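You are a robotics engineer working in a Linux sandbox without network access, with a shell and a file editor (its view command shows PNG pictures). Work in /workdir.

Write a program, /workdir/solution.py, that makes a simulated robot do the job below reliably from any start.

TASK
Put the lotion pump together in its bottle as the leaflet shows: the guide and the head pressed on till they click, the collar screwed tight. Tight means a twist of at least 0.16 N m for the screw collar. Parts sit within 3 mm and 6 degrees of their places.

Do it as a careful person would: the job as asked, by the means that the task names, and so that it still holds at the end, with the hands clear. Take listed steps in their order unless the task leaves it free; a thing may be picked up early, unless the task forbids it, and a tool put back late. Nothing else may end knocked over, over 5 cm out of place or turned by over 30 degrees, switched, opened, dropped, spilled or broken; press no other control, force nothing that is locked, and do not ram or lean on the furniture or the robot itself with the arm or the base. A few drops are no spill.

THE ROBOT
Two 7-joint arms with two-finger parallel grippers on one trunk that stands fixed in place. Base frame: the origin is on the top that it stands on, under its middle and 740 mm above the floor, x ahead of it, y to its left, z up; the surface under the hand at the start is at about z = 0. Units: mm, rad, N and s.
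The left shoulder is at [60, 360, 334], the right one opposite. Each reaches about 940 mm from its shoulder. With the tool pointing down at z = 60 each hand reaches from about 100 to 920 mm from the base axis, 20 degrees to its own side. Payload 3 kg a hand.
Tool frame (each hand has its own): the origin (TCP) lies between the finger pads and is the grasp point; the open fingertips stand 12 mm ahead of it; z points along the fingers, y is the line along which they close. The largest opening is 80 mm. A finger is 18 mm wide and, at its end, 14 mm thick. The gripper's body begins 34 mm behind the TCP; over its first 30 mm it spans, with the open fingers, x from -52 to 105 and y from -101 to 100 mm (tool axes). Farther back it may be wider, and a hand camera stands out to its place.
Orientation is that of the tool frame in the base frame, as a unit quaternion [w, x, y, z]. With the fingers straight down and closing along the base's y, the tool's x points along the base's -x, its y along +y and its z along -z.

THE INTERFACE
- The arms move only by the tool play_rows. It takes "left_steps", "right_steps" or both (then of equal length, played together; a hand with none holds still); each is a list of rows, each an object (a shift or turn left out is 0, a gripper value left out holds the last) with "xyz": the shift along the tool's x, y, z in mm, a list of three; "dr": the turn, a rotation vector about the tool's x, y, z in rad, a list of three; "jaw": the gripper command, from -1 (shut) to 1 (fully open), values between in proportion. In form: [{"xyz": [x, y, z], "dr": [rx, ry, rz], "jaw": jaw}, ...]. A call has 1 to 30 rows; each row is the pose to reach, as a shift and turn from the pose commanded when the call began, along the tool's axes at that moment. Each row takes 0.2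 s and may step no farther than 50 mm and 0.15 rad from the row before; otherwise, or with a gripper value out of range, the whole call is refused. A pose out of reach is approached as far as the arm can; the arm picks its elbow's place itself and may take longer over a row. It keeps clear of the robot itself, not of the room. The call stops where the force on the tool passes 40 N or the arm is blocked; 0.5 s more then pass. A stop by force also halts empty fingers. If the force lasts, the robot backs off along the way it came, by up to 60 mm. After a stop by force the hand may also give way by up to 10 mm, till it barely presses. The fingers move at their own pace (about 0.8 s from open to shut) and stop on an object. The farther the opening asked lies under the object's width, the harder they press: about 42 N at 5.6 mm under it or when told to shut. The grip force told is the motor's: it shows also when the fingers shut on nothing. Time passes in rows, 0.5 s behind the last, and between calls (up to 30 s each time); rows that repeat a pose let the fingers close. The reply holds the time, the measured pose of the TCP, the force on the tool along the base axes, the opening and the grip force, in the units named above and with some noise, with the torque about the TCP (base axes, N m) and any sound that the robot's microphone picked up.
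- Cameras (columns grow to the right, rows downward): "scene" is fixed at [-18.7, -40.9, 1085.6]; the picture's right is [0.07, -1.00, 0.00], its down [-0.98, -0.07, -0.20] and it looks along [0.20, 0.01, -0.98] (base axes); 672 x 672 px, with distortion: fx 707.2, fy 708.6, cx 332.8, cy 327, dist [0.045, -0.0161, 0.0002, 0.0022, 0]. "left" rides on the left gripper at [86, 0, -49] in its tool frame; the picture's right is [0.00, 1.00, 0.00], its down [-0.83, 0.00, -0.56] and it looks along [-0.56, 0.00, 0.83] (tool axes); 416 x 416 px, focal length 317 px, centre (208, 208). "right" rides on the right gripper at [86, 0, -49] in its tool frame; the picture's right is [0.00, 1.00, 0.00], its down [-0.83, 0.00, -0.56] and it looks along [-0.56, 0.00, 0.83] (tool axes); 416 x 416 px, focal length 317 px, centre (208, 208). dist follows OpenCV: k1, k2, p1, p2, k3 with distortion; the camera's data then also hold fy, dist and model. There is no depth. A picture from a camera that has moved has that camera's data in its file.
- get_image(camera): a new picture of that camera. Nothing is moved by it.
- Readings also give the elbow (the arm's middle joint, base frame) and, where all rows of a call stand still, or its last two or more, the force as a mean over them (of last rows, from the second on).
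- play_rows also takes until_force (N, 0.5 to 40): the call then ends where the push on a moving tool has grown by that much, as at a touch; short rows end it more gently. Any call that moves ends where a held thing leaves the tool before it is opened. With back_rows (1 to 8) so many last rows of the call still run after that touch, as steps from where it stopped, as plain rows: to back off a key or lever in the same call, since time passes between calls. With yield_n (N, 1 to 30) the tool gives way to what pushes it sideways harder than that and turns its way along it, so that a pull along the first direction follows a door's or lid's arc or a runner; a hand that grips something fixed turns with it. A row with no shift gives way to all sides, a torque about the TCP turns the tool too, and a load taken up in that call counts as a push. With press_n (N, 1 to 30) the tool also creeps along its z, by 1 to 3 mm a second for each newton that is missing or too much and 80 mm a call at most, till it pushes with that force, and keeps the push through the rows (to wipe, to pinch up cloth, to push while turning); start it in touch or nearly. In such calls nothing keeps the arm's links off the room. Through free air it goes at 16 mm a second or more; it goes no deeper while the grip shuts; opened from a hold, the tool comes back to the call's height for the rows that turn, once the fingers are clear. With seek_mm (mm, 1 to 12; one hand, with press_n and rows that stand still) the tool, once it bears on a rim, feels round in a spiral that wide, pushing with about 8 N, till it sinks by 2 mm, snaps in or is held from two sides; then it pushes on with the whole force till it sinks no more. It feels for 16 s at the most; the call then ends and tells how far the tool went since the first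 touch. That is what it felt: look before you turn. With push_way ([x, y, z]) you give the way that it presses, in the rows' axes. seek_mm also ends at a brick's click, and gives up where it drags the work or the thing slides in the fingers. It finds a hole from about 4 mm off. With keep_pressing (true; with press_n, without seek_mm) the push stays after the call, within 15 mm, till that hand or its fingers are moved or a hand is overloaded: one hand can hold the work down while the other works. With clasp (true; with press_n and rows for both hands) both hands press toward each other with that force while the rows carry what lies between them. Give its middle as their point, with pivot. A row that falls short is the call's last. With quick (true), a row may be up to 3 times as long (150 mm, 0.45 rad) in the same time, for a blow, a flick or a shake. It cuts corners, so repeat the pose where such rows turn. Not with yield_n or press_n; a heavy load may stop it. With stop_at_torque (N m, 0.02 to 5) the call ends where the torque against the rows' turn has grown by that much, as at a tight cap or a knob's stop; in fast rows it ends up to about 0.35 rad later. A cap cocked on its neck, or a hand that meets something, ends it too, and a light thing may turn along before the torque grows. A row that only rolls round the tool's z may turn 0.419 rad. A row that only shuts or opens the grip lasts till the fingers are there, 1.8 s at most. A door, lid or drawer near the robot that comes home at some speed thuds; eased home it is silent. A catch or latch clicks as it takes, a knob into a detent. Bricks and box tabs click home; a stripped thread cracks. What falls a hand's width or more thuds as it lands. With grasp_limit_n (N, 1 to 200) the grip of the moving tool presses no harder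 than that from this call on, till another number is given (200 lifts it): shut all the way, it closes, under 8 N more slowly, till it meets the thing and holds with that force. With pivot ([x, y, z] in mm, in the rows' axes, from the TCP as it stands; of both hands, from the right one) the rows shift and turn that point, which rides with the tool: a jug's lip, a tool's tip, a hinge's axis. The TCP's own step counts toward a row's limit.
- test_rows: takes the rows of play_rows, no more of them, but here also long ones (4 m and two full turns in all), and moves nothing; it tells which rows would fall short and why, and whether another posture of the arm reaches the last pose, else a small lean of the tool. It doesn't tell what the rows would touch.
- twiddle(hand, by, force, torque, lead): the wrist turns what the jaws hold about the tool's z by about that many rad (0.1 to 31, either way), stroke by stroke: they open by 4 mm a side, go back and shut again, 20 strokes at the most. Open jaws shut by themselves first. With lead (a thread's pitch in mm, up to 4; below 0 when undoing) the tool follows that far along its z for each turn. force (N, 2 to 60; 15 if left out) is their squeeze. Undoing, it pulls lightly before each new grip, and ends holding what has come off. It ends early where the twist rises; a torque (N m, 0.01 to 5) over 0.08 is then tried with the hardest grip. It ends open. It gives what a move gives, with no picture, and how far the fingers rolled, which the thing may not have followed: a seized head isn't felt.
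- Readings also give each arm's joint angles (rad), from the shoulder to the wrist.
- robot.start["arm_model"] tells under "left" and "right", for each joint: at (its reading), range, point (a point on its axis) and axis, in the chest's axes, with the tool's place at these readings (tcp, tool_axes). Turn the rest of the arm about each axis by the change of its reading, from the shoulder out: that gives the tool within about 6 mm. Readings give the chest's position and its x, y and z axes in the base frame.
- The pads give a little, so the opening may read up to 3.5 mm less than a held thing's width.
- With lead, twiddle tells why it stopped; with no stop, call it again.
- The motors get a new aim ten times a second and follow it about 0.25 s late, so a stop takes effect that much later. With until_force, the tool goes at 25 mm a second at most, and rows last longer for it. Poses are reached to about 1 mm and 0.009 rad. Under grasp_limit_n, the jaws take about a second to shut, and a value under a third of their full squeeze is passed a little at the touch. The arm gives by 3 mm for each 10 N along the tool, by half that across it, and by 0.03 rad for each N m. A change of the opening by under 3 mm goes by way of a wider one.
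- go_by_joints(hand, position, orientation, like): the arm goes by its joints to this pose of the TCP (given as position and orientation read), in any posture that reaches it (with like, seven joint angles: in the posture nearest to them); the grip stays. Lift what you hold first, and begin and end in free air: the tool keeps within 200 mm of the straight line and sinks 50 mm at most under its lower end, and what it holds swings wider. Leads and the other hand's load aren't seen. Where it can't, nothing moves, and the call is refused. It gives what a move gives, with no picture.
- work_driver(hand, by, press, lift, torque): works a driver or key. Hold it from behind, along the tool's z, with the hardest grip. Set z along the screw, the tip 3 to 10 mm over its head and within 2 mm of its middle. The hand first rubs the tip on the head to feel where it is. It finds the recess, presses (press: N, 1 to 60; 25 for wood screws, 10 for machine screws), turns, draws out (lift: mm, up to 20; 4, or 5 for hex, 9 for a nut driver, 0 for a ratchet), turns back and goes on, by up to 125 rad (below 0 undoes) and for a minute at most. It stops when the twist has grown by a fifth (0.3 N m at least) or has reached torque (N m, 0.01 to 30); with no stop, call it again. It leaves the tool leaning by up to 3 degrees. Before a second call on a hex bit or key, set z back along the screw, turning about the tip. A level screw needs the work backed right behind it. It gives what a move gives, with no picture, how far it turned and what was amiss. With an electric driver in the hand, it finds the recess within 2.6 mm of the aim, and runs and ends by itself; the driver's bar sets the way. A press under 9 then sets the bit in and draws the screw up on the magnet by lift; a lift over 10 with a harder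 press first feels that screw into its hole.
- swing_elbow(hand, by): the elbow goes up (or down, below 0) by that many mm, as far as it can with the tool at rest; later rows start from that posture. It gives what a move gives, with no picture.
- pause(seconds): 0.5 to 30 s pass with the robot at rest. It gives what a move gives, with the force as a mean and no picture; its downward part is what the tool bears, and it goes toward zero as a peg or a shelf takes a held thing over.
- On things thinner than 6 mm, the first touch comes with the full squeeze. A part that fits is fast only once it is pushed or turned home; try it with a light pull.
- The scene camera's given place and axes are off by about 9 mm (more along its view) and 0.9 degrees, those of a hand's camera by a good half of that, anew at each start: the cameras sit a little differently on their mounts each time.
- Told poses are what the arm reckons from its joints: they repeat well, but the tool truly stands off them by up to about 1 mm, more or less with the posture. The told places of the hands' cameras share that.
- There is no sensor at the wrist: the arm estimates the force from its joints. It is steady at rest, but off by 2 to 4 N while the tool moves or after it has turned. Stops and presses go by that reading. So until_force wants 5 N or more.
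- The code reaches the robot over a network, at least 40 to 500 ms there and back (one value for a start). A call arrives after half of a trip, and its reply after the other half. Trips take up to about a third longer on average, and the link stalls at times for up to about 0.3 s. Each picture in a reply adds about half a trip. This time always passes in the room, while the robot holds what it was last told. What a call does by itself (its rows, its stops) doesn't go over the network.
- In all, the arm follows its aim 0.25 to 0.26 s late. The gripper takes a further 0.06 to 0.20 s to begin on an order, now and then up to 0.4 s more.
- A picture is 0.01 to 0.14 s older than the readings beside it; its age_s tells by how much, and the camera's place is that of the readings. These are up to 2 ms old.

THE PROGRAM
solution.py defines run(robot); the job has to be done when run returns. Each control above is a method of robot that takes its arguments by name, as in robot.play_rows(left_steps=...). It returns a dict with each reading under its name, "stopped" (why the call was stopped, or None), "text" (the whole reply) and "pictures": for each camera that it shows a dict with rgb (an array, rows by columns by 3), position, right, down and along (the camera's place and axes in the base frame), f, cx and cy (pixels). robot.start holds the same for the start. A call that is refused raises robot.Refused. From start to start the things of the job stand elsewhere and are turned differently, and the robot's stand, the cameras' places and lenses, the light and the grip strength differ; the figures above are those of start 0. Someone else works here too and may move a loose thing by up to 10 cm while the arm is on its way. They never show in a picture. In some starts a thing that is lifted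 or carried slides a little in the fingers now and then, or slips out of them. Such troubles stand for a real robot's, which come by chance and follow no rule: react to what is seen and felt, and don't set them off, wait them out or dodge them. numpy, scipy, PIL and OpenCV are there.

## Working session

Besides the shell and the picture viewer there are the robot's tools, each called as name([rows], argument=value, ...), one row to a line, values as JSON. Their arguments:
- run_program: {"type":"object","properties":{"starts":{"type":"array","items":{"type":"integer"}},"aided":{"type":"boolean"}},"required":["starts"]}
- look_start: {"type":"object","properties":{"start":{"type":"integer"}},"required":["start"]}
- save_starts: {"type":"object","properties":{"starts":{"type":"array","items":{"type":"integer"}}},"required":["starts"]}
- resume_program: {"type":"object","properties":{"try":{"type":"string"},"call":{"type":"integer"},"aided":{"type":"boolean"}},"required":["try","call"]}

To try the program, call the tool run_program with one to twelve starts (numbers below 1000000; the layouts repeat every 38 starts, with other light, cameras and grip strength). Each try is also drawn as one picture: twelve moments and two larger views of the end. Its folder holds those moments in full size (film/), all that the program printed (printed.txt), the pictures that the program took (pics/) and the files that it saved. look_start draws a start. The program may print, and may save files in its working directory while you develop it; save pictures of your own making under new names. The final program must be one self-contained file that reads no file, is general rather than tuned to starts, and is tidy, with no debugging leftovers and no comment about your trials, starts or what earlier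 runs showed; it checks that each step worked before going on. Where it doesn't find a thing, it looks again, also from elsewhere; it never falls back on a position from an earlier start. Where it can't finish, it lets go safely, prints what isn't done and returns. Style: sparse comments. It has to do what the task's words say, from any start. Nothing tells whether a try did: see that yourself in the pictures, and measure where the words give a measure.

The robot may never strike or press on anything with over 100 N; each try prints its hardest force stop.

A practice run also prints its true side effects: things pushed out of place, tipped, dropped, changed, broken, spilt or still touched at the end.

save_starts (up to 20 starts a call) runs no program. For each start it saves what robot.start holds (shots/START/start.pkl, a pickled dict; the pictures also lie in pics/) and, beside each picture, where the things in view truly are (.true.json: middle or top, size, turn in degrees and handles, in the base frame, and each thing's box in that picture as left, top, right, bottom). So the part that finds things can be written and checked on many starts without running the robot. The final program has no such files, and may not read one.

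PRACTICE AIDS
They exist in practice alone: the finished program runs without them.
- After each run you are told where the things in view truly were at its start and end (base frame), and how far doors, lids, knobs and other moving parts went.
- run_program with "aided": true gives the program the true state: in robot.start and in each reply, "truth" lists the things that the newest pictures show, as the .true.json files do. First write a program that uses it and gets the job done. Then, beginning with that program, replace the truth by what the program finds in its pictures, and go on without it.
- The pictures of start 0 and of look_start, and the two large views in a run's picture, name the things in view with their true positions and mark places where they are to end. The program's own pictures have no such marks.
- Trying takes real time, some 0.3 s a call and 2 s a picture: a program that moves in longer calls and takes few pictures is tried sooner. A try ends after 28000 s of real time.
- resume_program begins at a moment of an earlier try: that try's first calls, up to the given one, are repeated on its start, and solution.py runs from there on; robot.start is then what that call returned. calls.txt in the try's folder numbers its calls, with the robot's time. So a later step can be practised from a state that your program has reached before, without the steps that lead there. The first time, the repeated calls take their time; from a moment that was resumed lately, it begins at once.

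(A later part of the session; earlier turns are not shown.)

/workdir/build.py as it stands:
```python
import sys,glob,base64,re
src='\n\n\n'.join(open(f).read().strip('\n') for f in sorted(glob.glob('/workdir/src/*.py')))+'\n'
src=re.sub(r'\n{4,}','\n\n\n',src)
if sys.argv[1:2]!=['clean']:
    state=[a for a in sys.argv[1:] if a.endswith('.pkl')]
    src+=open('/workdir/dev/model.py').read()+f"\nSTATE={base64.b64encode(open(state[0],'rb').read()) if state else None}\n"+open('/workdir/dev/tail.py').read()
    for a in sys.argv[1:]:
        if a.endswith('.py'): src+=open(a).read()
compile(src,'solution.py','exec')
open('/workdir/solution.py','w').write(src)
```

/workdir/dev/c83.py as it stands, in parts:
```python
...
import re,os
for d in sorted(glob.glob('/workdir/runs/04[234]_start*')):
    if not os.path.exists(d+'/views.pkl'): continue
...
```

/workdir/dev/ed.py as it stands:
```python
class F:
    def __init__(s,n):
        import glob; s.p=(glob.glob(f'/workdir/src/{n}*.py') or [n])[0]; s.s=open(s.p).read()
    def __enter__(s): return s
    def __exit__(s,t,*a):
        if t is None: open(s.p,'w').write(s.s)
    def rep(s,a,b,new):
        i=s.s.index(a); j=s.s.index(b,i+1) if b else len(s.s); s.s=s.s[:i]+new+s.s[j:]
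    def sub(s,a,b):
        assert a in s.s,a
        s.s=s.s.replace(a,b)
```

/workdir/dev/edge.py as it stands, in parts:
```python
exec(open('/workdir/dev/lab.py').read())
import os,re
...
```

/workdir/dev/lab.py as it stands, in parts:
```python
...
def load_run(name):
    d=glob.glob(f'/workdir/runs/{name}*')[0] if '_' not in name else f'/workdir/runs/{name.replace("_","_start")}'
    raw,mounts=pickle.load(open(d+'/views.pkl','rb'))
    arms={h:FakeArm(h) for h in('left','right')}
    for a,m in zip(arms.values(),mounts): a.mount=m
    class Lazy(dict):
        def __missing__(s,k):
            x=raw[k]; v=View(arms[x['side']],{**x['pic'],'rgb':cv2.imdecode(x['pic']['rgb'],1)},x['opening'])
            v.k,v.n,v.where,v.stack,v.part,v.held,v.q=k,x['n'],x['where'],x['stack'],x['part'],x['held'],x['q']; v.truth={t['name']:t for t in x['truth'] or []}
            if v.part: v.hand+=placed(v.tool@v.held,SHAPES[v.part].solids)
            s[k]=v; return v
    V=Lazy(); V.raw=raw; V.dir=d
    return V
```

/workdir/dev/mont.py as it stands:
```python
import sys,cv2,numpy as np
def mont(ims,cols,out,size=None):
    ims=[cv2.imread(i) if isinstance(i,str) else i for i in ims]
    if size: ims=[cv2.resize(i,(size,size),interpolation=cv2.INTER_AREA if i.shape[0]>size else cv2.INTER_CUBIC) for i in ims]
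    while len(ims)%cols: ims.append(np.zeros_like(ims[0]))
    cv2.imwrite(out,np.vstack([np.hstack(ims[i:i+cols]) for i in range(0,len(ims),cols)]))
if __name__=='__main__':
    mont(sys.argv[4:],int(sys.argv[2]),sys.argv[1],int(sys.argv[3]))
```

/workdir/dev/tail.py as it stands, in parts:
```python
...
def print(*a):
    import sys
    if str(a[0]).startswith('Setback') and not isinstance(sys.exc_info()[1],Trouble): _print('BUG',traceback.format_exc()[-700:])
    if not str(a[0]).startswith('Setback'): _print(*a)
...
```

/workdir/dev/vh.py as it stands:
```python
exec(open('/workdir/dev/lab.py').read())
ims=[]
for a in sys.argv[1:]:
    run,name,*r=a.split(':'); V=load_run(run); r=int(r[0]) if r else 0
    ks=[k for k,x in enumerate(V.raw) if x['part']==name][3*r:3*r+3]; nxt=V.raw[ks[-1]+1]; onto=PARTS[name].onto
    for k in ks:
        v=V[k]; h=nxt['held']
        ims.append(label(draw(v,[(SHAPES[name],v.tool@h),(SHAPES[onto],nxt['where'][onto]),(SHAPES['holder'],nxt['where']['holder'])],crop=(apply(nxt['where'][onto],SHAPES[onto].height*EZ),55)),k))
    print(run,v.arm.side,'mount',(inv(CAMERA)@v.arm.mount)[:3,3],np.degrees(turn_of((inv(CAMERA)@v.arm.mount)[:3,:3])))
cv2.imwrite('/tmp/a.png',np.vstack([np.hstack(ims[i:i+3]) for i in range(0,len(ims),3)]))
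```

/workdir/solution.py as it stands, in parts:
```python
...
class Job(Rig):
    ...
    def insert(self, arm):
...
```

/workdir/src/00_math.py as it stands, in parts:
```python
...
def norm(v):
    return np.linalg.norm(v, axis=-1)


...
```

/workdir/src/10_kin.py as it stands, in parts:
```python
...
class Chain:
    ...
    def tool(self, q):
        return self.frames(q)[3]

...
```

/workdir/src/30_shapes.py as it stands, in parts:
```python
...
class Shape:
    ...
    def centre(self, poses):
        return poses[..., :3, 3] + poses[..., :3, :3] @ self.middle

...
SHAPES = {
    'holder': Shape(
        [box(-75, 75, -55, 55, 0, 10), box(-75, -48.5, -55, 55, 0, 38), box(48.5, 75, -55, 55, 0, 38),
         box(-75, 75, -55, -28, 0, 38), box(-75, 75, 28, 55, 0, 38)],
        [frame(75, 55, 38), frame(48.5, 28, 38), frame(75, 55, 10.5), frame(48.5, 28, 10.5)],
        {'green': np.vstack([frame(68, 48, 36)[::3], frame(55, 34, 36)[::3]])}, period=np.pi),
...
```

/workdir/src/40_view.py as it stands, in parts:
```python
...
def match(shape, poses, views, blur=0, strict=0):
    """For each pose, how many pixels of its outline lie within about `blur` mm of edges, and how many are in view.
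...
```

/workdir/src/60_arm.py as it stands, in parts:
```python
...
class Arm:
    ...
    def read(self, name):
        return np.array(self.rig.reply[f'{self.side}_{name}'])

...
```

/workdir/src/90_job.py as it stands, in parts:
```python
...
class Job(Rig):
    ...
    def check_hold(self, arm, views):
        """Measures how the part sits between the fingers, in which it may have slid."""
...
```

View /tmp/a.png

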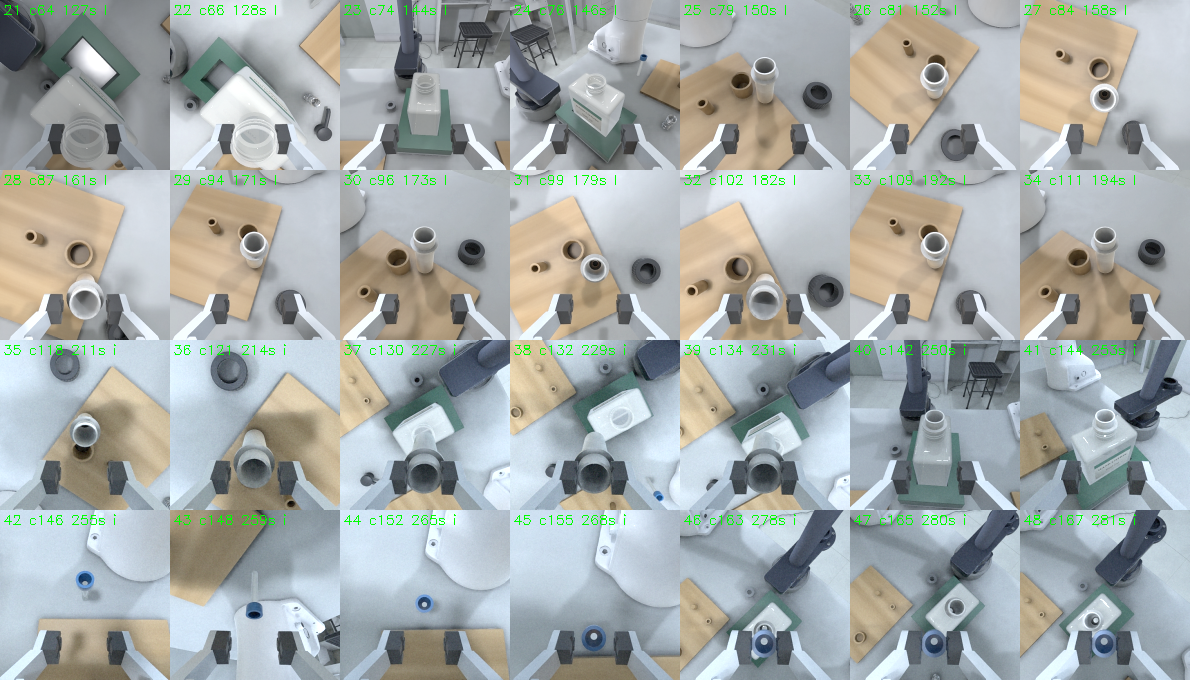

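run_program(starts=[211,214,217,219,42,45,48,98,111,61], aided=true)

```text
start 211: the program ran to its end; ended at 772 s after 577 calls; force stops 0; side effects: none; picture: runs/055_start211/film.png
truly, at the start (base frame, mm): bottle holder middle [155.0, 88.0, 19.0], turned -94.0 degrees; oblong lotion bottle middle [344.0, 414.0, 73.0], turned -56.0 degrees; pump barrel middle [368.0, 141.0, 43.0], turned -28.0 degrees; dip tube middle [230.0, 264.0, 47.0], turned -156.0 degrees; pump spring middle [372.0, -185.0, 29.0], turned -26.0 degrees; pump plunger middle [301.0, 84.0, 31.0], turned 168.0 degrees; stem guide middle [489.0, 56.0, 9.0], turned 73.0 degrees; screw collar middle [563.0, 114.0, 11.0], turned -119.0 degrees; pump head middle [238.0, -132.0, 21.0], turned -50.0 degrees; lotion pump leaflet middle [554.0, -194.0, 133.0], turned -90.0 degrees; large pump parts board middle [323.0, 294.0, 20.0], turned -93.0 degrees; small pump parts board middle [278.0, -132.0, 11.0], turned -89.0 degrees
truly, at the end (base frame, mm): bottle holder middle [155.0, 88.0, 19.0], turned -94.0 degrees; oblong lotion bottle middle [155.0, 87.0, 77.0], turned -94.0 degrees; pump barrel middle [155.0, 87.0, 117.0], turned -111.0 degrees; dip tube middle [155.0, 87.0, 56.0], turned -141.0 degrees; pump plunger middle [155.0, 87.0, 165.0], turned 163.0 degrees; stem guide middle [155.0, 87.0, 161.0], turned 44.0 degrees; screw collar middle [155.0, 87.0, 139.0], turned 155.0 degrees; pump head middle [154.0, 66.0, 196.0], turned -94.0 degrees
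 162  219.2   TROUBLE insert the bottle would not go in
The guide clicked.
The collar bore a twist of 0.46 N m.
The head clicked.
The pump is assembled.
 577  771.8 END head 1443s real 109 pics 258 MB

start 214: the program ran to its end; ended at 746 s after 465 calls; force stops 0; side effects: none; picture: runs/055_start214/film.png
truly, at the start (base frame, mm): bottle holder middle [146.0, 45.0, 19.0], turned 177.0 degrees; oblong lotion bottle middle [503.0, 237.0, 67.0], turned 135.0 degrees; pump barrel middle [321.0, 367.0, 52.0], turned -70.0 degrees; dip tube middle [161.0, 263.0, 38.0], turned 66.0 degrees; steel valve ball middle [351.0, -243.0, 6.0], turned -91.0 degrees; pump spring middle [287.0, 133.0, 20.0], turned 152.0 degrees; pump plunger middle [314.0, -258.0, 31.0], turned 22.0 degrees; stem guide middle [108.0, -45.0, 9.0], turned 169.0 degrees; screw collar middle [370.0, 441.0, 11.0], turned -22.0 degrees; pump head middle [353.0, 115.0, 12.0], turned 125.0 degrees; lotion pump leaflet middle [559.0, -182.0, 133.0], turned -99.0 degrees; large pump parts board middle [305.0, 290.0, 20.0], turned -90.0 degrees
truly, at the end (base frame, mm): bottle holder middle [146.0, 46.0, 19.0], turned 176.0 degrees; oblong lotion bottle middle [147.0, 46.0, 77.0], turned 176.0 degrees; pump barrel middle [147.0, 46.0, 117.0], turned 165.0 degrees; dip tube middle [147.0, 46.0, 56.0], turned 105.0 degrees; pump plunger middle [148.0, 46.0, 165.0], turned 79.0 degrees; stem guide middle [147.0, 46.0, 161.0], turned 172.0 degrees; screw collar middle [147.0, 46.0, 139.0], turned -95.0 degrees; pump head middle [127.0, 47.0, 195.0], turned 178.0 degrees
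  93  171.6     TROUBLE pick the fingers did not close on the barrel
 108  194.0     TROUBLE pick the fingers did not close on the barrel
The guide clicked.
The collar bore a twist of 0.55 N m.
The head clicked.
The pump is assembled.
 465  745.6 END head 1335s real 103 pics 255 MB

start 217: the program ran to its end; ended at 886 s after 469 calls; force stops 0; side effects: none; picture: runs/055_start217/film.png
truly, at the start (base frame, mm): bottle holder middle [179.0, 31.0, 19.0], turned -22.0 degrees; oblong lotion bottle middle [244.0, 443.0, 27.0], turned 162.0 degrees; pump barrel middle [285.0, 174.0, 52.0], turned -151.0 degrees; dip tube middle [30.0, 206.0, 38.0], turned 154.0 degrees; steel valve ball middle [380.0, 4.0, 6.0], turned -12.0 degrees; pump spring middle [227.0, -168.0, 29.0], turned -18.0 degrees; pump plunger middle [286.0, -285.0, 31.0], turned -21.0 degrees; stem guide middle [287.0, -194.0, 18.0], turned -9.0 degrees; screw collar middle [450.0, 209.0, 11.0], turned -161.0 degrees; pump head middle [63.0, -218.0, 12.0], turned -63.0 degrees; lotion pump leaflet middle [478.0, -238.0, 133.0], turned -88.0 degrees; large pump parts board middle [257.0, 250.0, 20.0], turned -89.0 degrees
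truly, at the end (base frame, mm): bottle holder middle [179.0, 31.0, 19.0], turned -22.0 degrees; oblong lotion bottle middle [179.0, 31.0, 77.0], turned -23.0 degrees; pump barrel middle [179.0, 32.0, 117.0], turned -172.0 degrees; dip tube middle [179.0, 31.0, 56.0], turned 128.0 degrees; pump plunger middle [179.0, 32.0, 165.0], turned -53.0 degrees; stem guide middle [179.0, 32.0, 161.0], turned 20.0 degrees; screw collar middle [179.0, 31.0, 139.0], turned 101.0 degrees; pump head middle [199.0, 24.0, 195.0], turned -20.0 degrees
The guide clicked.
The collar bore a twist of 0.49 N m.
The head clicked.
The pump is assembled.
 469  886.1 END head 1383s real 100 pics 255 MB

start 219: the program ran to its end; ended at 944 s after 556 calls; force stops 0; side effects: none; picture: runs/055_start219/film.png
truly, at the start (base frame, mm): bottle holder middle [195.0, -24.0, 19.0], turned 165.0 degrees; oblong lotion bottle middle [449.0, 297.0, 67.0], turned 152.0 degrees; pump barrel middle [317.0, 234.0, 52.0], turned -83.0 degrees; dip tube middle [348.0, 321.0, 38.0], turned 133.0 degrees; steel valve ball middle [400.0, 57.0, 6.0], turned 53.0 degrees; pump spring middle [188.0, -104.0, 10.0], turned 79.0 degrees; pump plunger middle [233.0, -344.0, 31.0], turned -37.0 degrees; stem guide middle [327.0, -36.0, 9.0], turned -146.0 degrees; screw collar middle [173.0, 241.0, 20.0], turned -3.0 degrees; pump head middle [274.0, -232.0, 21.0], turned 8.0 degrees; lotion pump leaflet middle [557.0, -280.0, 133.0], turned -81.0 degrees; small pump parts board middle [302.0, -215.0, 11.0], turned -94.0 degrees; large pump parts board middle [281.0, 186.0, 20.0], turned -92.0 degrees
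truly, at the end (base frame, mm): bottle holder middle [196.0, -23.0, 19.0], turned 162.0 degrees; oblong lotion bottle middle [196.0, -23.0, 77.0], turned 161.0 degrees; pump barrel middle [197.0, -23.0, 117.0], turned -103.0 degrees; dip tube middle [196.0, -23.0, 56.0], turned 110.0 degrees; pump plunger middle [197.0, -22.0, 165.0], turned -103.0 degrees; stem guide middle [197.0, -23.0, 161.0], turned -166.0 degrees; screw collar middle [196.0, -23.0, 139.0], turned 51.0 degrees; pump head middle [217.0, -28.0, 196.0], turned -15.0 degrees
 102  168.3     TROUBLE pick the barrel slipped out of the fingers
The guide clicked.
The collar bore a twist of 0.80 N m.
The head clicked.
The pump is assembled.
 555  944.4 END head 1503s real 127 pics 374 MB

start 42: the program ran to its end; ended at 1365 s after 818 calls; force stops 0; side effects: none; picture: runs/055_start42/film.png
truly, at the start (base frame, mm): bottle holder middle [211.0, -8.0, 19.0], turned -89.0 degrees; oblong lotion bottle middle [318.0, 326.0, 75.0], turned -73.0 degrees; pump barrel middle [106.0, 133.0, 43.0], turned -110.0 degrees; dip tube middle [364.0, 56.0, 38.0], turned -56.0 degrees; steel valve ball middle [219.0, -277.0, 15.0], turned 90.0 degrees; pump spring middle [157.0, -267.0, 29.0], turned -4.0 degrees; pump plunger middle [151.0, -181.0, 40.0], turned -68.0 degrees; stem guide middle [8.0, -104.0, 9.0], turned 130.0 degrees; screw collar middle [439.0, -4.0, 11.0], turned 157.0 degrees; pump head middle [220.0, -207.0, 21.0], turned 62.0 degrees; lotion pump leaflet middle [494.0, -283.0, 133.0], turned -99.0 degrees; small pump parts board middle [245.0, -220.0, 11.0], turned -90.0 degrees
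truly, at the end (base frame, mm): bottle holder middle [212.0, -8.0, 19.0], turned -90.0 degrees; oblong lotion bottle middle [211.0, -9.0, 77.0], turned -91.0 degrees; pump barrel middle [211.0, -8.0, 117.0], turned -88.0 degrees; dip tube middle [211.0, -8.0, 56.0], turned 152.0 degrees; pump plunger middle [211.0, -9.0, 165.0], turned -92.0 degrees; stem guide middle [211.0, -8.0, 161.0], turned 24.0 degrees; screw collar middle [211.0, -9.0, 139.0], turned 124.0 degrees; pump head middle [211.0, -29.0, 195.0], turned -89.0 degrees
  63  125.1     TROUBLE hover the bottle slipped out of the fingers
  70  134.8   TROUBLE verify the bottle is not in its place
 155  296.6     TROUBLE pick the bottle slipped out of the fingers
 212  409.2     TROUBLE pick the bottle slipped out of the fingers
 540  919.3   TROUBLE insert the spring would not go in
 628 1041.1     TROUBLE pick no clear way for the arm
The guide clicked.
The collar bore a twist of 0.74 N m.
The head clicked.
The pump is assembled.
 814 1364.9 END head 1867s real 180 pics 286 MB

start 45: the program ran to its end; ended at 757 s after 438 calls; force stops 0; side effects: none; picture: runs/055_start45/film.png
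truly, at the start (base frame, mm): bottle holder middle [215.0, 32.0, 19.0], turned -92.0 degrees; oblong lotion bottle middle [303.0, 256.0, 76.0], turned -42.0 degrees; pump barrel middle [405.0, 187.0, 43.0], turned -142.0 degrees; dip tube middle [91.0, -40.0, 38.0], turned -103.0 degrees; pump spring middle [371.0, -174.0, 20.0], turned -35.0 degrees; pump plunger middle [430.0, 89.0, 31.0], turned 142.0 degrees; stem guide middle [90.0, 65.0, 9.0], turned 76.0 degrees; screw collar middle [157.0, 198.0, 20.0], turned -116.0 degrees; pump head middle [211.0, -153.0, 21.0], turned -174.0 degrees; lotion pump leaflet middle [513.0, -243.0, 133.0], turned -91.0 degrees; small pump parts board middle [229.0, -161.0, 11.0], turned -83.0 degrees; large pump parts board middle [258.0, 261.0, 20.0], turned -94.0 degrees
truly, at the end (base frame, mm): bottle holder middle [215.0, 32.0, 19.0], turned -92.0 degrees; oblong lotion bottle middle [215.0, 31.0, 77.0], turned -93.0 degrees; pump barrel middle [215.0, 31.0, 117.0], turned 179.0 degrees; dip tube middle [216.0, 31.0, 56.0], turned -149.0 degrees; pump plunger middle [216.0, 31.0, 165.0], turned 140.0 degrees; stem guide middle [215.0, 31.0, 161.0], turned 92.0 degrees; screw collar middle [215.0, 31.0, 139.0], turned -96.0 degrees; pump head middle [215.0, 11.0, 196.0], turned -92.0 degrees
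The guide clicked.
The collar bore a twist of 0.77 N m.
The head clicked.
The pump is assembled.
 438  757.0 END head 1306s real 95 pics 260 MB

start 48: the program ran to its end; ended at 648 s after 411 calls; force stops 0; side effects: none; picture: runs/055_start48/film.png
truly, at the start (base frame, mm): bottle holder middle [158.0, 29.0, 19.0], turned 178.0 degrees; oblong lotion bottle middle [386.0, 101.0, 67.0], turned -9.0 degrees; pump barrel middle [491.0, 264.0, 43.0], turned -44.0 degrees; dip tube middle [431.0, 206.0, 38.0], turned -54.0 degrees; steel valve ball middle [315.0, -213.0, 15.0], turned 160.0 degrees; pump spring middle [292.0, -278.0, 20.0], turned -68.0 degrees; pump plunger middle [245.0, -171.0, 40.0], turned 170.0 degrees; stem guide middle [360.0, -162.0, 13.0], turned 88.0 degrees; screw collar middle [304.0, 333.0, 20.0], turned 56.0 degrees; pump head middle [341.0, -49.0, 12.0], turned -62.0 degrees; lotion pump leaflet middle [500.0, -219.0, 133.0], turned -87.0 degrees; large pump parts board middle [238.0, 261.0, 20.0], turned -88.0 degrees
truly, at the end (base frame, mm): bottle holder middle [157.0, 28.0, 19.0], turned 176.0 degrees; oblong lotion bottle middle [157.0, 28.0, 77.0], turned -5.0 degrees; pump barrel middle [156.0, 28.0, 117.0], turned 35.0 degrees; dip tube middle [156.0, 28.0, 56.0], turned -64.0 degrees; pump plunger middle [156.0, 27.0, 165.0], turned -154.0 degrees; stem guide middle [156.0, 28.0, 161.0], turned -80.0 degrees; screw collar middle [157.0, 28.0, 139.0], turned -45.0 degrees; pump head middle [176.0, 27.0, 196.0], turned -2.0 degrees
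The guide clicked.
The collar bore a twist of 0.53 N m.
The head clicked.
The pump is assembled.
 410  647.5 END head 1182s real 95 pics 253 MB

start 98: the program ran to its end; ended at 700 s after 434 calls; force stops 0; side effects: none; picture: runs/055_start98/film.png
truly, at the start (base frame, mm): bottle holder middle [243.0, 26.0, 19.0], turned 171.0 degrees; oblong lotion bottle middle [324.0, 231.0, 76.0], turned 136.0 degrees; pump barrel middle [175.0, 154.0, 52.0], turned -116.0 degrees; dip tube middle [101.0, 185.0, 38.0], turned 46.0 degrees; steel valve ball middle [130.0, 66.0, 6.0], turned -134.0 degrees; pump spring middle [210.0, -106.0, 29.0], turned -56.0 degrees; pump plunger middle [272.0, -332.0, 31.0], turned 132.0 degrees; stem guide middle [108.0, -180.0, 9.0], turned 76.0 degrees; screw collar middle [20.0, 177.0, 11.0], turned 46.0 degrees; pump head middle [30.0, -183.0, 12.0], turned 164.0 degrees; lotion pump leaflet middle [517.0, -235.0, 133.0], turned -79.0 degrees; large pump parts board middle [255.0, 240.0, 20.0], turned -90.0 degrees
truly, at the end (base frame, mm): bottle holder middle [243.0, 27.0, 19.0], turned 167.0 degrees; oblong lotion bottle middle [243.0, 27.0, 77.0], turned 166.0 degrees; pump barrel middle [243.0, 26.0, 117.0], turned -150.0 degrees; dip tube middle [243.0, 26.0, 56.0], turned 60.0 degrees; pump plunger middle [243.0, 27.0, 165.0], turned 64.0 degrees; stem guide middle [243.0, 26.0, 161.0], turned 35.0 degrees; screw collar middle [243.0, 27.0, 139.0], turned 23.0 degrees; pump head middle [223.0, 30.0, 196.0], turned 171.0 degrees
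The guide clicked.
The collar bore a twist of 0.43 N m.
The head clicked.
The pump is assembled.
 434  699.8 END head 1241s real 95 pics 265 MB

start 111: the program ran to its end; ended at 780 s after 481 calls; force stops 0; side effects: none; picture: runs/055_start111/film.png
truly, at the start (base frame, mm): bottle holder middle [255.0, 41.0, 19.0], turned 81.0 degrees; oblong lotion bottle middle [49.0, 139.0, 67.0], turned 114.0 degrees; pump barrel middle [310.0, 171.0, 52.0], turned 177.0 degrees; dip tube middle [335.0, 415.0, 38.0], turned -62.0 degrees; steel valve ball middle [135.0, -190.0, 6.0], turned -4.0 degrees; pump spring middle [228.0, -253.0, 29.0], turned 12.0 degrees; pump plunger middle [166.0, -128.0, 40.0], turned 18.0 degrees; stem guide middle [240.0, -183.0, 18.0], turned -23.0 degrees; screw collar middle [445.0, 70.0, 11.0], turned 107.0 degrees; pump head middle [313.0, -204.0, 21.0], turned 137.0 degrees; lotion pump leaflet middle [517.0, -248.0, 133.0], turned -91.0 degrees
truly, at the end (base frame, mm): bottle holder middle [255.0, 41.0, 19.0], turned 81.0 degrees; oblong lotion bottle middle [255.0, 41.0, 77.0], turned -100.0 degrees; pump barrel middle [255.0, 41.0, 117.0], turned 153.0 degrees; dip tube middle [254.0, 42.0, 56.0], turned -84.0 degrees; pump plunger middle [254.0, 42.0, 165.0], turned 71.0 degrees; stem guide middle [255.0, 41.0, 161.0], turned 41.0 degrees; screw collar middle [255.0, 41.0, 139.0], turned 65.0 degrees; pump head middle [257.0, 62.0, 197.0], turned 81.0 degrees
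The guide clicked.
The collar bore a twist of 0.54 N m.
The head clicked.
The pump is assembled.
 481  780.2 END head 1333s real 111 pics 313 MB

start 61: the program ran to its end; ended at 866 s after 507 calls; force stops 0; side effects: none; picture: runs/055_start61/film.png
truly, at the start (base frame, mm): bottle holder middle [224.0, -48.0, 19.0], turned 6.0 degrees; oblong lotion bottle middle [446.0, 203.0, 72.0], turned -144.0 degrees; pump barrel middle [327.0, 12.0, 16.0], turned -165.0 degrees; dip tube middle [316.0, 424.0, 38.0], turned 65.0 degrees; pump spring middle [310.0, -150.0, 29.0], turned -31.0 degrees; pump plunger middle [416.0, -68.0, 31.0], turned -66.0 degrees; stem guide middle [109.0, -182.0, 9.0], turned 61.0 degrees; screw collar middle [568.0, 150.0, 11.0], turned -87.0 degrees; pump head middle [598.0, 67.0, 12.0], turned 17.0 degrees; lotion pump leaflet middle [565.0, -290.0, 133.0], turned -95.0 degrees; small pump parts board middle [295.0, -220.0, 11.0], turned -90.0 degrees; large pump parts board middle [296.0, 167.0, 20.0], turned -87.0 degrees
truly, at the end (base frame, mm): bottle holder middle [224.0, -48.0, 19.0], turned 6.0 degrees; oblong lotion bottle middle [224.0, -48.0, 77.0], turned -174.0 degrees; pump barrel middle [223.0, -48.0, 117.0], turned -78.0 degrees; dip tube middle [223.0, -48.0, 56.0], turned 12.0 degrees; pump plunger middle [223.0, -48.0, 165.0], turned -74.0 degrees; stem guide middle [223.0, -48.0, 161.0], turned 39.0 degrees; screw collar middle [224.0, -48.0, 139.0], turned -139.0 degrees; pump head middle [244.0, -45.0, 196.0], turned 7.0 degrees
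The guide clicked.
The collar bore a twist of 0.83 N m.
The head clicked.
The pump is assembled.
 506  865.9 END head 1478s real 105 pics 256 MB
```

```bash
cd /workdir && python3 dev/sum.py 055
```

```text
Traceback (most recent call last):
  File "/workdir/dev/sum.py", line 17, in <module>
    s,o=[float(v) for v in w[4].strip('[]').split(',')]
                           ~^^^
IndexError: list index out of range
```

```bash
cd /workdir && sed -i "s/^\(\s*\)s,o=\[float(v) for v in w\[4\].strip('\[\]').split(',')\]/\1s,o=2,0/" dev/sum.py && python3 dev/sum.py 055 | cut -c1-330; echo; awk '($1>=82&&$1<=93)||($1>=99&&$1<=108)' runs/055_start214/log.txt | grep "Hold\|jaw\|err" | cut -c1-150; echo; grep -h "bottle err.*held\|feed left\|feed right" runs/055_start211/log.txt | head -8 | cut -c1-190;  echo; grep -h "spring err\|pick spring" runs/055_start42/log.txt | tail -9| cut -c1-190; python3 dev/vh.py 055_211:bottle 055_42:spring
```

```text
055_42 bot0.9 [63 hover the bottle slipped out of the fingers] [70 verify the bottle is not in its place] SURVEY bot1.3 DOWN bot0.8 [155 pick the bottle slipped out of the fingers] SURVEY bot0.8 [212 pick the bottle slipped out of the fingers] SURVEY bot0.8 bar0.9 tub2.4 bal1.9 spr1.4 h5X h9X h13X [540 insert the spring would no
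055_45 bot0.6 bar0.9 tub1.7 bal1.8 spr0.7 plu0.7 gui2.5 col1.4 tw0.49/12.7 tw0.77/12.8 hea1.1
055_48 bot0.7 bar1.0 tub1.6 bal1.7 spr0.7 plu0.7 gui2.6 ref col1.1 tw0.74/13.5 tw0.53/13.5 hea1.1
055_61 bot0.7 bar1.3 DOWN bar1.3 DOWN bar1.1 tub1.8 bal1.7 spr0.6 plu0.6 gui2.1 ref col1.2 tw-0.03/10.1 tw0.02/11.6 tw0.01/12.6 tw0.72/12.9 tw0.83/13.1 hea1.2
055_98 bot0.6 bar0.9 tub1.7 bal3.3 spr0.8 plu0.7 gui1.6 col1.9 tw0.73/12.6 tw0.43/12.6 hea1.9
055_111 bot1.1 bar0.8 tub1.7 MAKE_ROOM SURVEY bal1.9 spr0.7 plu0.6 gui1.3 col1.2 tw0.08/10.2 tw0.5/12.9 tw0.54/12.9 hea1.1
055_211 bot0.9 h5X h9X h13X [162 insert the bottle would not go in] DOWN bot0.9 bar1.0 tub1.7 bal1.7 spr0.7 plu0.7 gui1.4 col1.3 tw0.07/11.5 tw0.51/12.6 tw0.46/12.8 hea1.2
055_214 bot0.8 bar1.1 [93 pick the fingers did not close on the barrel] bar1.1 [108 pick the fingers did not close on the barrel] bar1.2 tub1.7 bal1.7 spr0.6 plu0.8 gui1.6 col1.1 tw0.22/12.5 tw0.67/12.6 tw0.55/12.8 hea1.2 h5X
055_217 bot1.4 DOWN bot1.0 bar1.0 tub2.1 bal1.9 spr0.6 plu0.8 gui1.3 col1.1 tw0.4/12.6 tw0.49/12.7 hea2.2
055_219 bot0.7 bar1.1 [102 pick the barrel slipped out of the fingers] SURVEY bar0.9 tub1.6 bal1.7 MAKE_ROOM MAKE_ROOM ref MAKE_ROOM MAKE_ROOM spr2.0 plu0.9 gui1.2 col1.2 tw0.73/12.6 tw0.8/12.6 hea1.3

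  84  158.3       barrel err[-0.2  0.4 -0.9] z[9.0, 95.0] age0
  84  158.3   pick barrel Hold(1.1,left,w26,at[ 0.   0.  88.3],z[-0.54, -0.14, -0.83])
  85  163.1     . l 1 jaw  [375.6 408.  120.9] F [ 2.7 -1.3 -2.3] M [-0.2, 0.36, -0.44] o 36.8   
  92  170.5     . l 1 jaw  [321.3 367.7  93.9] F [ 1.   0.1 -0.3] M [-0.1, -0.04, 0.15] o 32.8   
  93  171.6     . l 1 jaw  [321.3 367.7  93.9] F [ 1.1  0.1 -0.2] M [-0.16, -0.04, 0.17] o 43.6   
  99  179.9       barrel err[-0.3  0.4 -0.6] z[9.0, 95.0] age0
  99  179.9   pick barrel Hold(1.1,left,w26,at[ 0.   0.  88.3],z[-0.48, 0.28, -0.83])
 100  184.9     . l 1 jaw  [369.7 300.4 100.3] F [-0.7 -1.8 -0.3] M [-0.09, -0.04, 0.01] o 36.8   
 107  192.8     . l 1 jaw  [320.6 368.6  94.5] F [ 0.3 -0.5  0.1] M [0.03, 0.06, 0.09] o 32.4   
 108  194.0     . l 1 jaw  [320.6 368.6  94.5] F [-0.1 -0.4  0. ] M [0.08, 0.02, 0.11] o 43.2   

  67  118.3       bottle err[-2.8  3.8 -1.8] z[55.0, 189.0] age0 | holder err[0.4 0.1 0.4] z[0.0, 38.0] age0 held T[-63.8  -1.4 111. ]tilt150.8
  69  122.3   feed left T[154.5  89.3 138.4]tilt150.8 5
  88  140.5       bottle err[-1.9  2.6 -1.2] z[53.0, 195.0] age0 | holder err[ 0.4 -0.   0.6] z[0.0, 38.0] age0 held T[-63.5  -1.6 111.1]tilt150.9
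  90  144.7   feed left T[154.5  89.1 138.6]tilt150.9 9
 122  175.7       bottle err[-1.9  2.5 -1.3] z[53.0, 194.0] age0 | holder err[ 0.5 -0.1  0.5] z[0.0, 38.0] age0 held T[-63.1  -1.5 111.3]tilt151.0
 124  179.9   feed left T[154.6  88.9 138.4]tilt151.0 13
 193  260.0       bottle err[ 0.1  0.2 -0.2] z[56.0, 190.0] age0 | holder err[ 0.2 -0.2  0.6] z[0.0, 38.0] age0 held T[-48.1  -0.1 117.8]tilt157.5
 195  263.9   feed left T[155.2  87.1 137.8]tilt157.5 5

 251  473.3         spring T[ 156.3 -266.8    9.1]tilt4.3 spring err[ 0.7 -0.1  0. ] z[9.0, 49.0] age0
 424  775.7       spring err[ 0.2  0.2 -0.5] z[9.0, 49.0] age0
 424  775.7   pick spring Hold(1.4,left,w18.5,at[ 4.  0. 34.],z[-0.83, 0.0, -0.56])
 444  800.7       spring err[ 5.2 -2.4 -1.5] z[180.0, 221.0] age0 | barrel err[ 0.4 -0.2  1.2] z[74.0, 160.0] age0 held T[-31.6  -0.   12.9]tilt108.4
 466  827.9       spring err[ 4.5 -2.6 -2.7] z[180.0, 224.0] age0 | barrel err[ 0.6 -0.4  0.9] z[74.0, 160.0] age0 held T[-31.8  -0.1  13. ]tilt108.3
 500  869.2       spring err[ 4.3 -2.7 -2.5] z[180.0, 223.0] age0 | barrel err[ 0.7 -0.4  1.1] z[74.0, 160.0] age0 held T[-32.   -0.1  13. ]tilt108.1
 553  937.3       spring err[-0.4 -0.4  0.7] z[0.0, 40.0] age0
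 553  937.3   pick spring Hold(0.6,left,w18.5,at[ 0.  0. 34.],z[-0.37, 0.1, -0.92])
 571  958.4       spring err[ 0.8 -0.6 -0.2] z[179.0, 219.0] age0 | barrel err[-0.7  0.   1.4] z[74.0, 160.0] age0 held T[-13.4  -0.1  31.7]tilt156.3
055_211 left mount [ 2.4  -1.22 -9.34] [ 0.3   0.5  -0.67]
055_42 left mount [ 2.6  -2.14 -4.04] [ 0.11 -0.58 -0.01]
```

View /tmp/a.png

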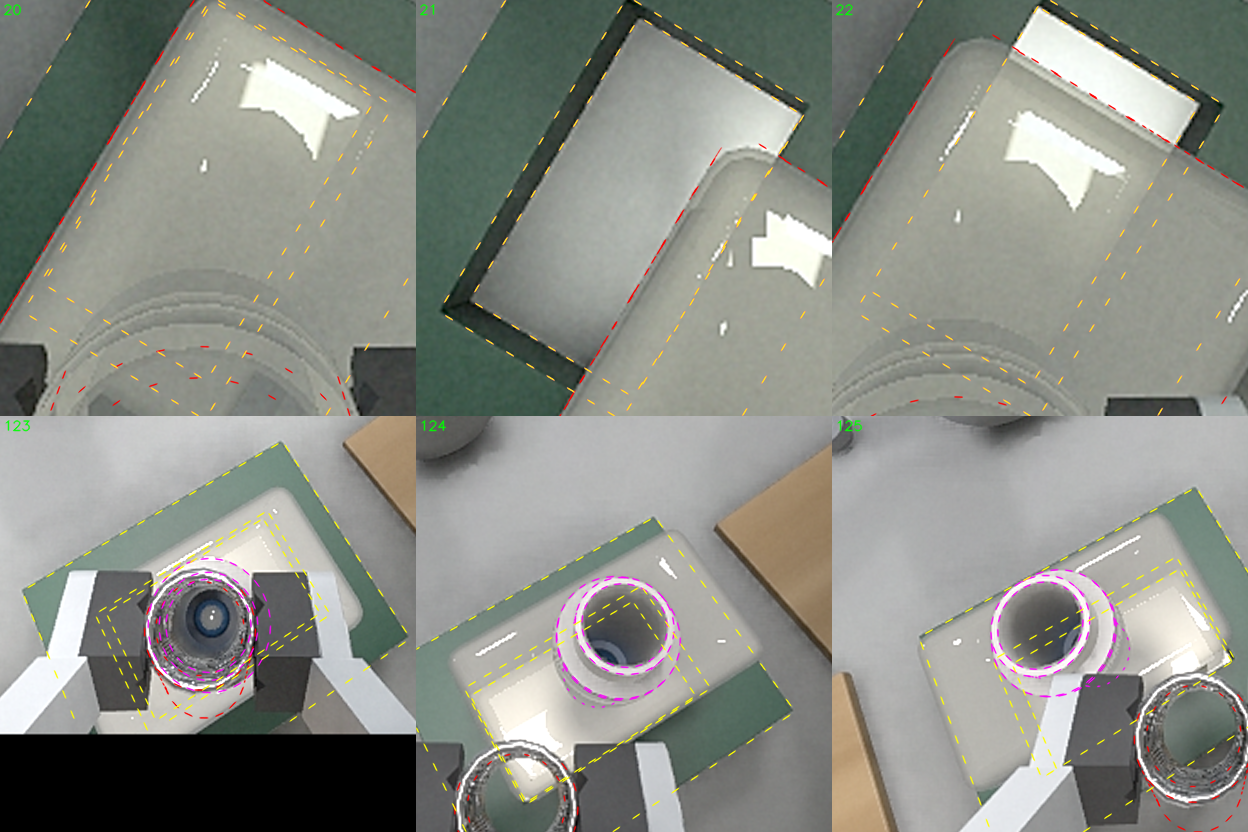

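```bash
cd /workdir && cat > dev/c84.py <<'E'
exec(open('/workdir/dev/lab.py').read())
import os,types
old=merit_of
def plain(shape,views,strict=0):
    def merit(poses,blur):
        f,t=match(shape,poses,views,blur,strict); return f-0.2*t
    return merit
def plain0(shape,views,strict=0):
    return lambda poses,blur: match(shape,poses,views,blur,strict)[0]
R=[]
for d in sorted(glob.glob('/workdir/runs/04[234]_start*')+glob.glob('/workdir/runs/055_start*')+glob.glob('/workdir/runs/03[5-9]_start*')):
    if not os.path.exists(d+'/views.pkl'): continue
    try: V=load_run(os.path.basename(d).replace('start',''))
    except Exception: continue
    ks=[k for k,x in enumerate(V.raw) if x['part']=='spring'][:3]
    if len(ks)<3 or ks[2]-ks[0]!=2 or 'pump spring' not in V[ks[2]].truth: continue
    vs=[V[k] for k in ks]; t=np.array(vs[2].truth['pump spring']['centre'])
    e=lambda h: norm((SHAPES['spring'].centre(vs[2].tool@h)-t)[:2])
    row=[e(vs[0].held)]
    for merit_of in (old,plain,plain0):
        arm=types.SimpleNamespace(part='spring',held=vs[0].held,T=vs[2].tool,source=V.raw[ks[0]-1]['where']['spring'])
        Job.check_hold(None,arm,vs); row.append(e(arm.held))
    R.append(row)
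    if max(row)>1.8: print(os.path.basename(d),np.round(row,1))
print(len(R),np.mean(R,0))
E
python3 dev/c84.py
```

```text
036_start3 [2.3 2.1 2.1 2.1]
037_start9 [0.8 5.1 5.1 5.1]
038_start10 [2.5 1.6 1.6 1.6]
038_start25 [0.8 5.  4.9 4.8]
038_start26 [2.5 2.1 0.8 2.1]
038_start6 [0.1 0.2 8.1 0.2]
038_start9 [0.4 5.5 5.4 5.7]
042_start56 [1.  2.5 1.  1. ]
042_start60 [1.9 1.7 1.7 1.7]
043_start70 [1.6 1.3 1.3 3.2]
043_start71 [1.9 1.7 2.  1.7]
043_start73 [2.3 2.  2.  2. ]
044_start81 [0.9 4.1 1.  1. ]
044_start82 [1.  1.4 1.4 7.7]
044_start89 [0.9 4.8 0.7 0.8]
044_start90 [1.9 1.6 1.6 1.6]
044_start92 [1.7 2.4 2.4 2.4]
055_start211 [2.2 2.2 2.1 2. ]
055_start219 [1.9 1.3 1.3 1.3]
055_start42 [0.4 5.2 0.4 0.4]
055_start45 [2.1 2.1 2.1 2.1]
55 [1.06 1.51 1.39 1.42]
```

```bash
cd /workdir && python3 - <<'E'
import sys; sys.path.insert(0,'dev')
from ed import F
with F('90') as f:
    f.sub("""        if arm.part == 'ball':
            return
""","""        if shape.finish == 'shiny':
            return
""")
E
python3 build.py clean && cp solution.py dev/final_v3.py && grep -n "truth\|open(\|pickle\|TODO\|debug" solution.py; grep -n "#" solution.py | cut -c1-170; grep -n "print" solution.py
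```

```text
97:# Arm kinematics
176:# Obstacles are prisms (pose, half sizes, corner radius); the arm is a set of spheres (x, y, z, radius).
270:# An outline is a list of short pieces: centre, direction times length, signed radius, side that it must face.
428:# Seeing
635:# Finding things
835:# Moving
1050:# Looking round. A lookout is a camera place, yaw and lean for the left arm; the right arm mirrors it.
1213:# Choosing a hold. A part goes onto another; its foot ends at `seat` and is let go at `release` above the table.
1214:# `slack` is how far short of that it may stop. A grip is a width, its span along the axis and its number of sides.
1246:    if sides == 2:  # Flat faces may also be gripped near their edge.
1322:# Making room for the fingers by pushing
1612:            # A head that stops short may already cling to the stem, and lifting it would pull the plunger out.
1585:        print(f'The {arm.part} clicked.' if 'snap' in self.heard else f'The {arm.part} gave no click.')
1667:                print(f'The collar bore a twist of {twist:.2f} N m.')
1778:                print(f'Setback: {trouble}.')
1809:    print(f'Not done: {", ".join(step[0] for step in job.steps)}.' if job.steps else 'The pump is assembled.')
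```

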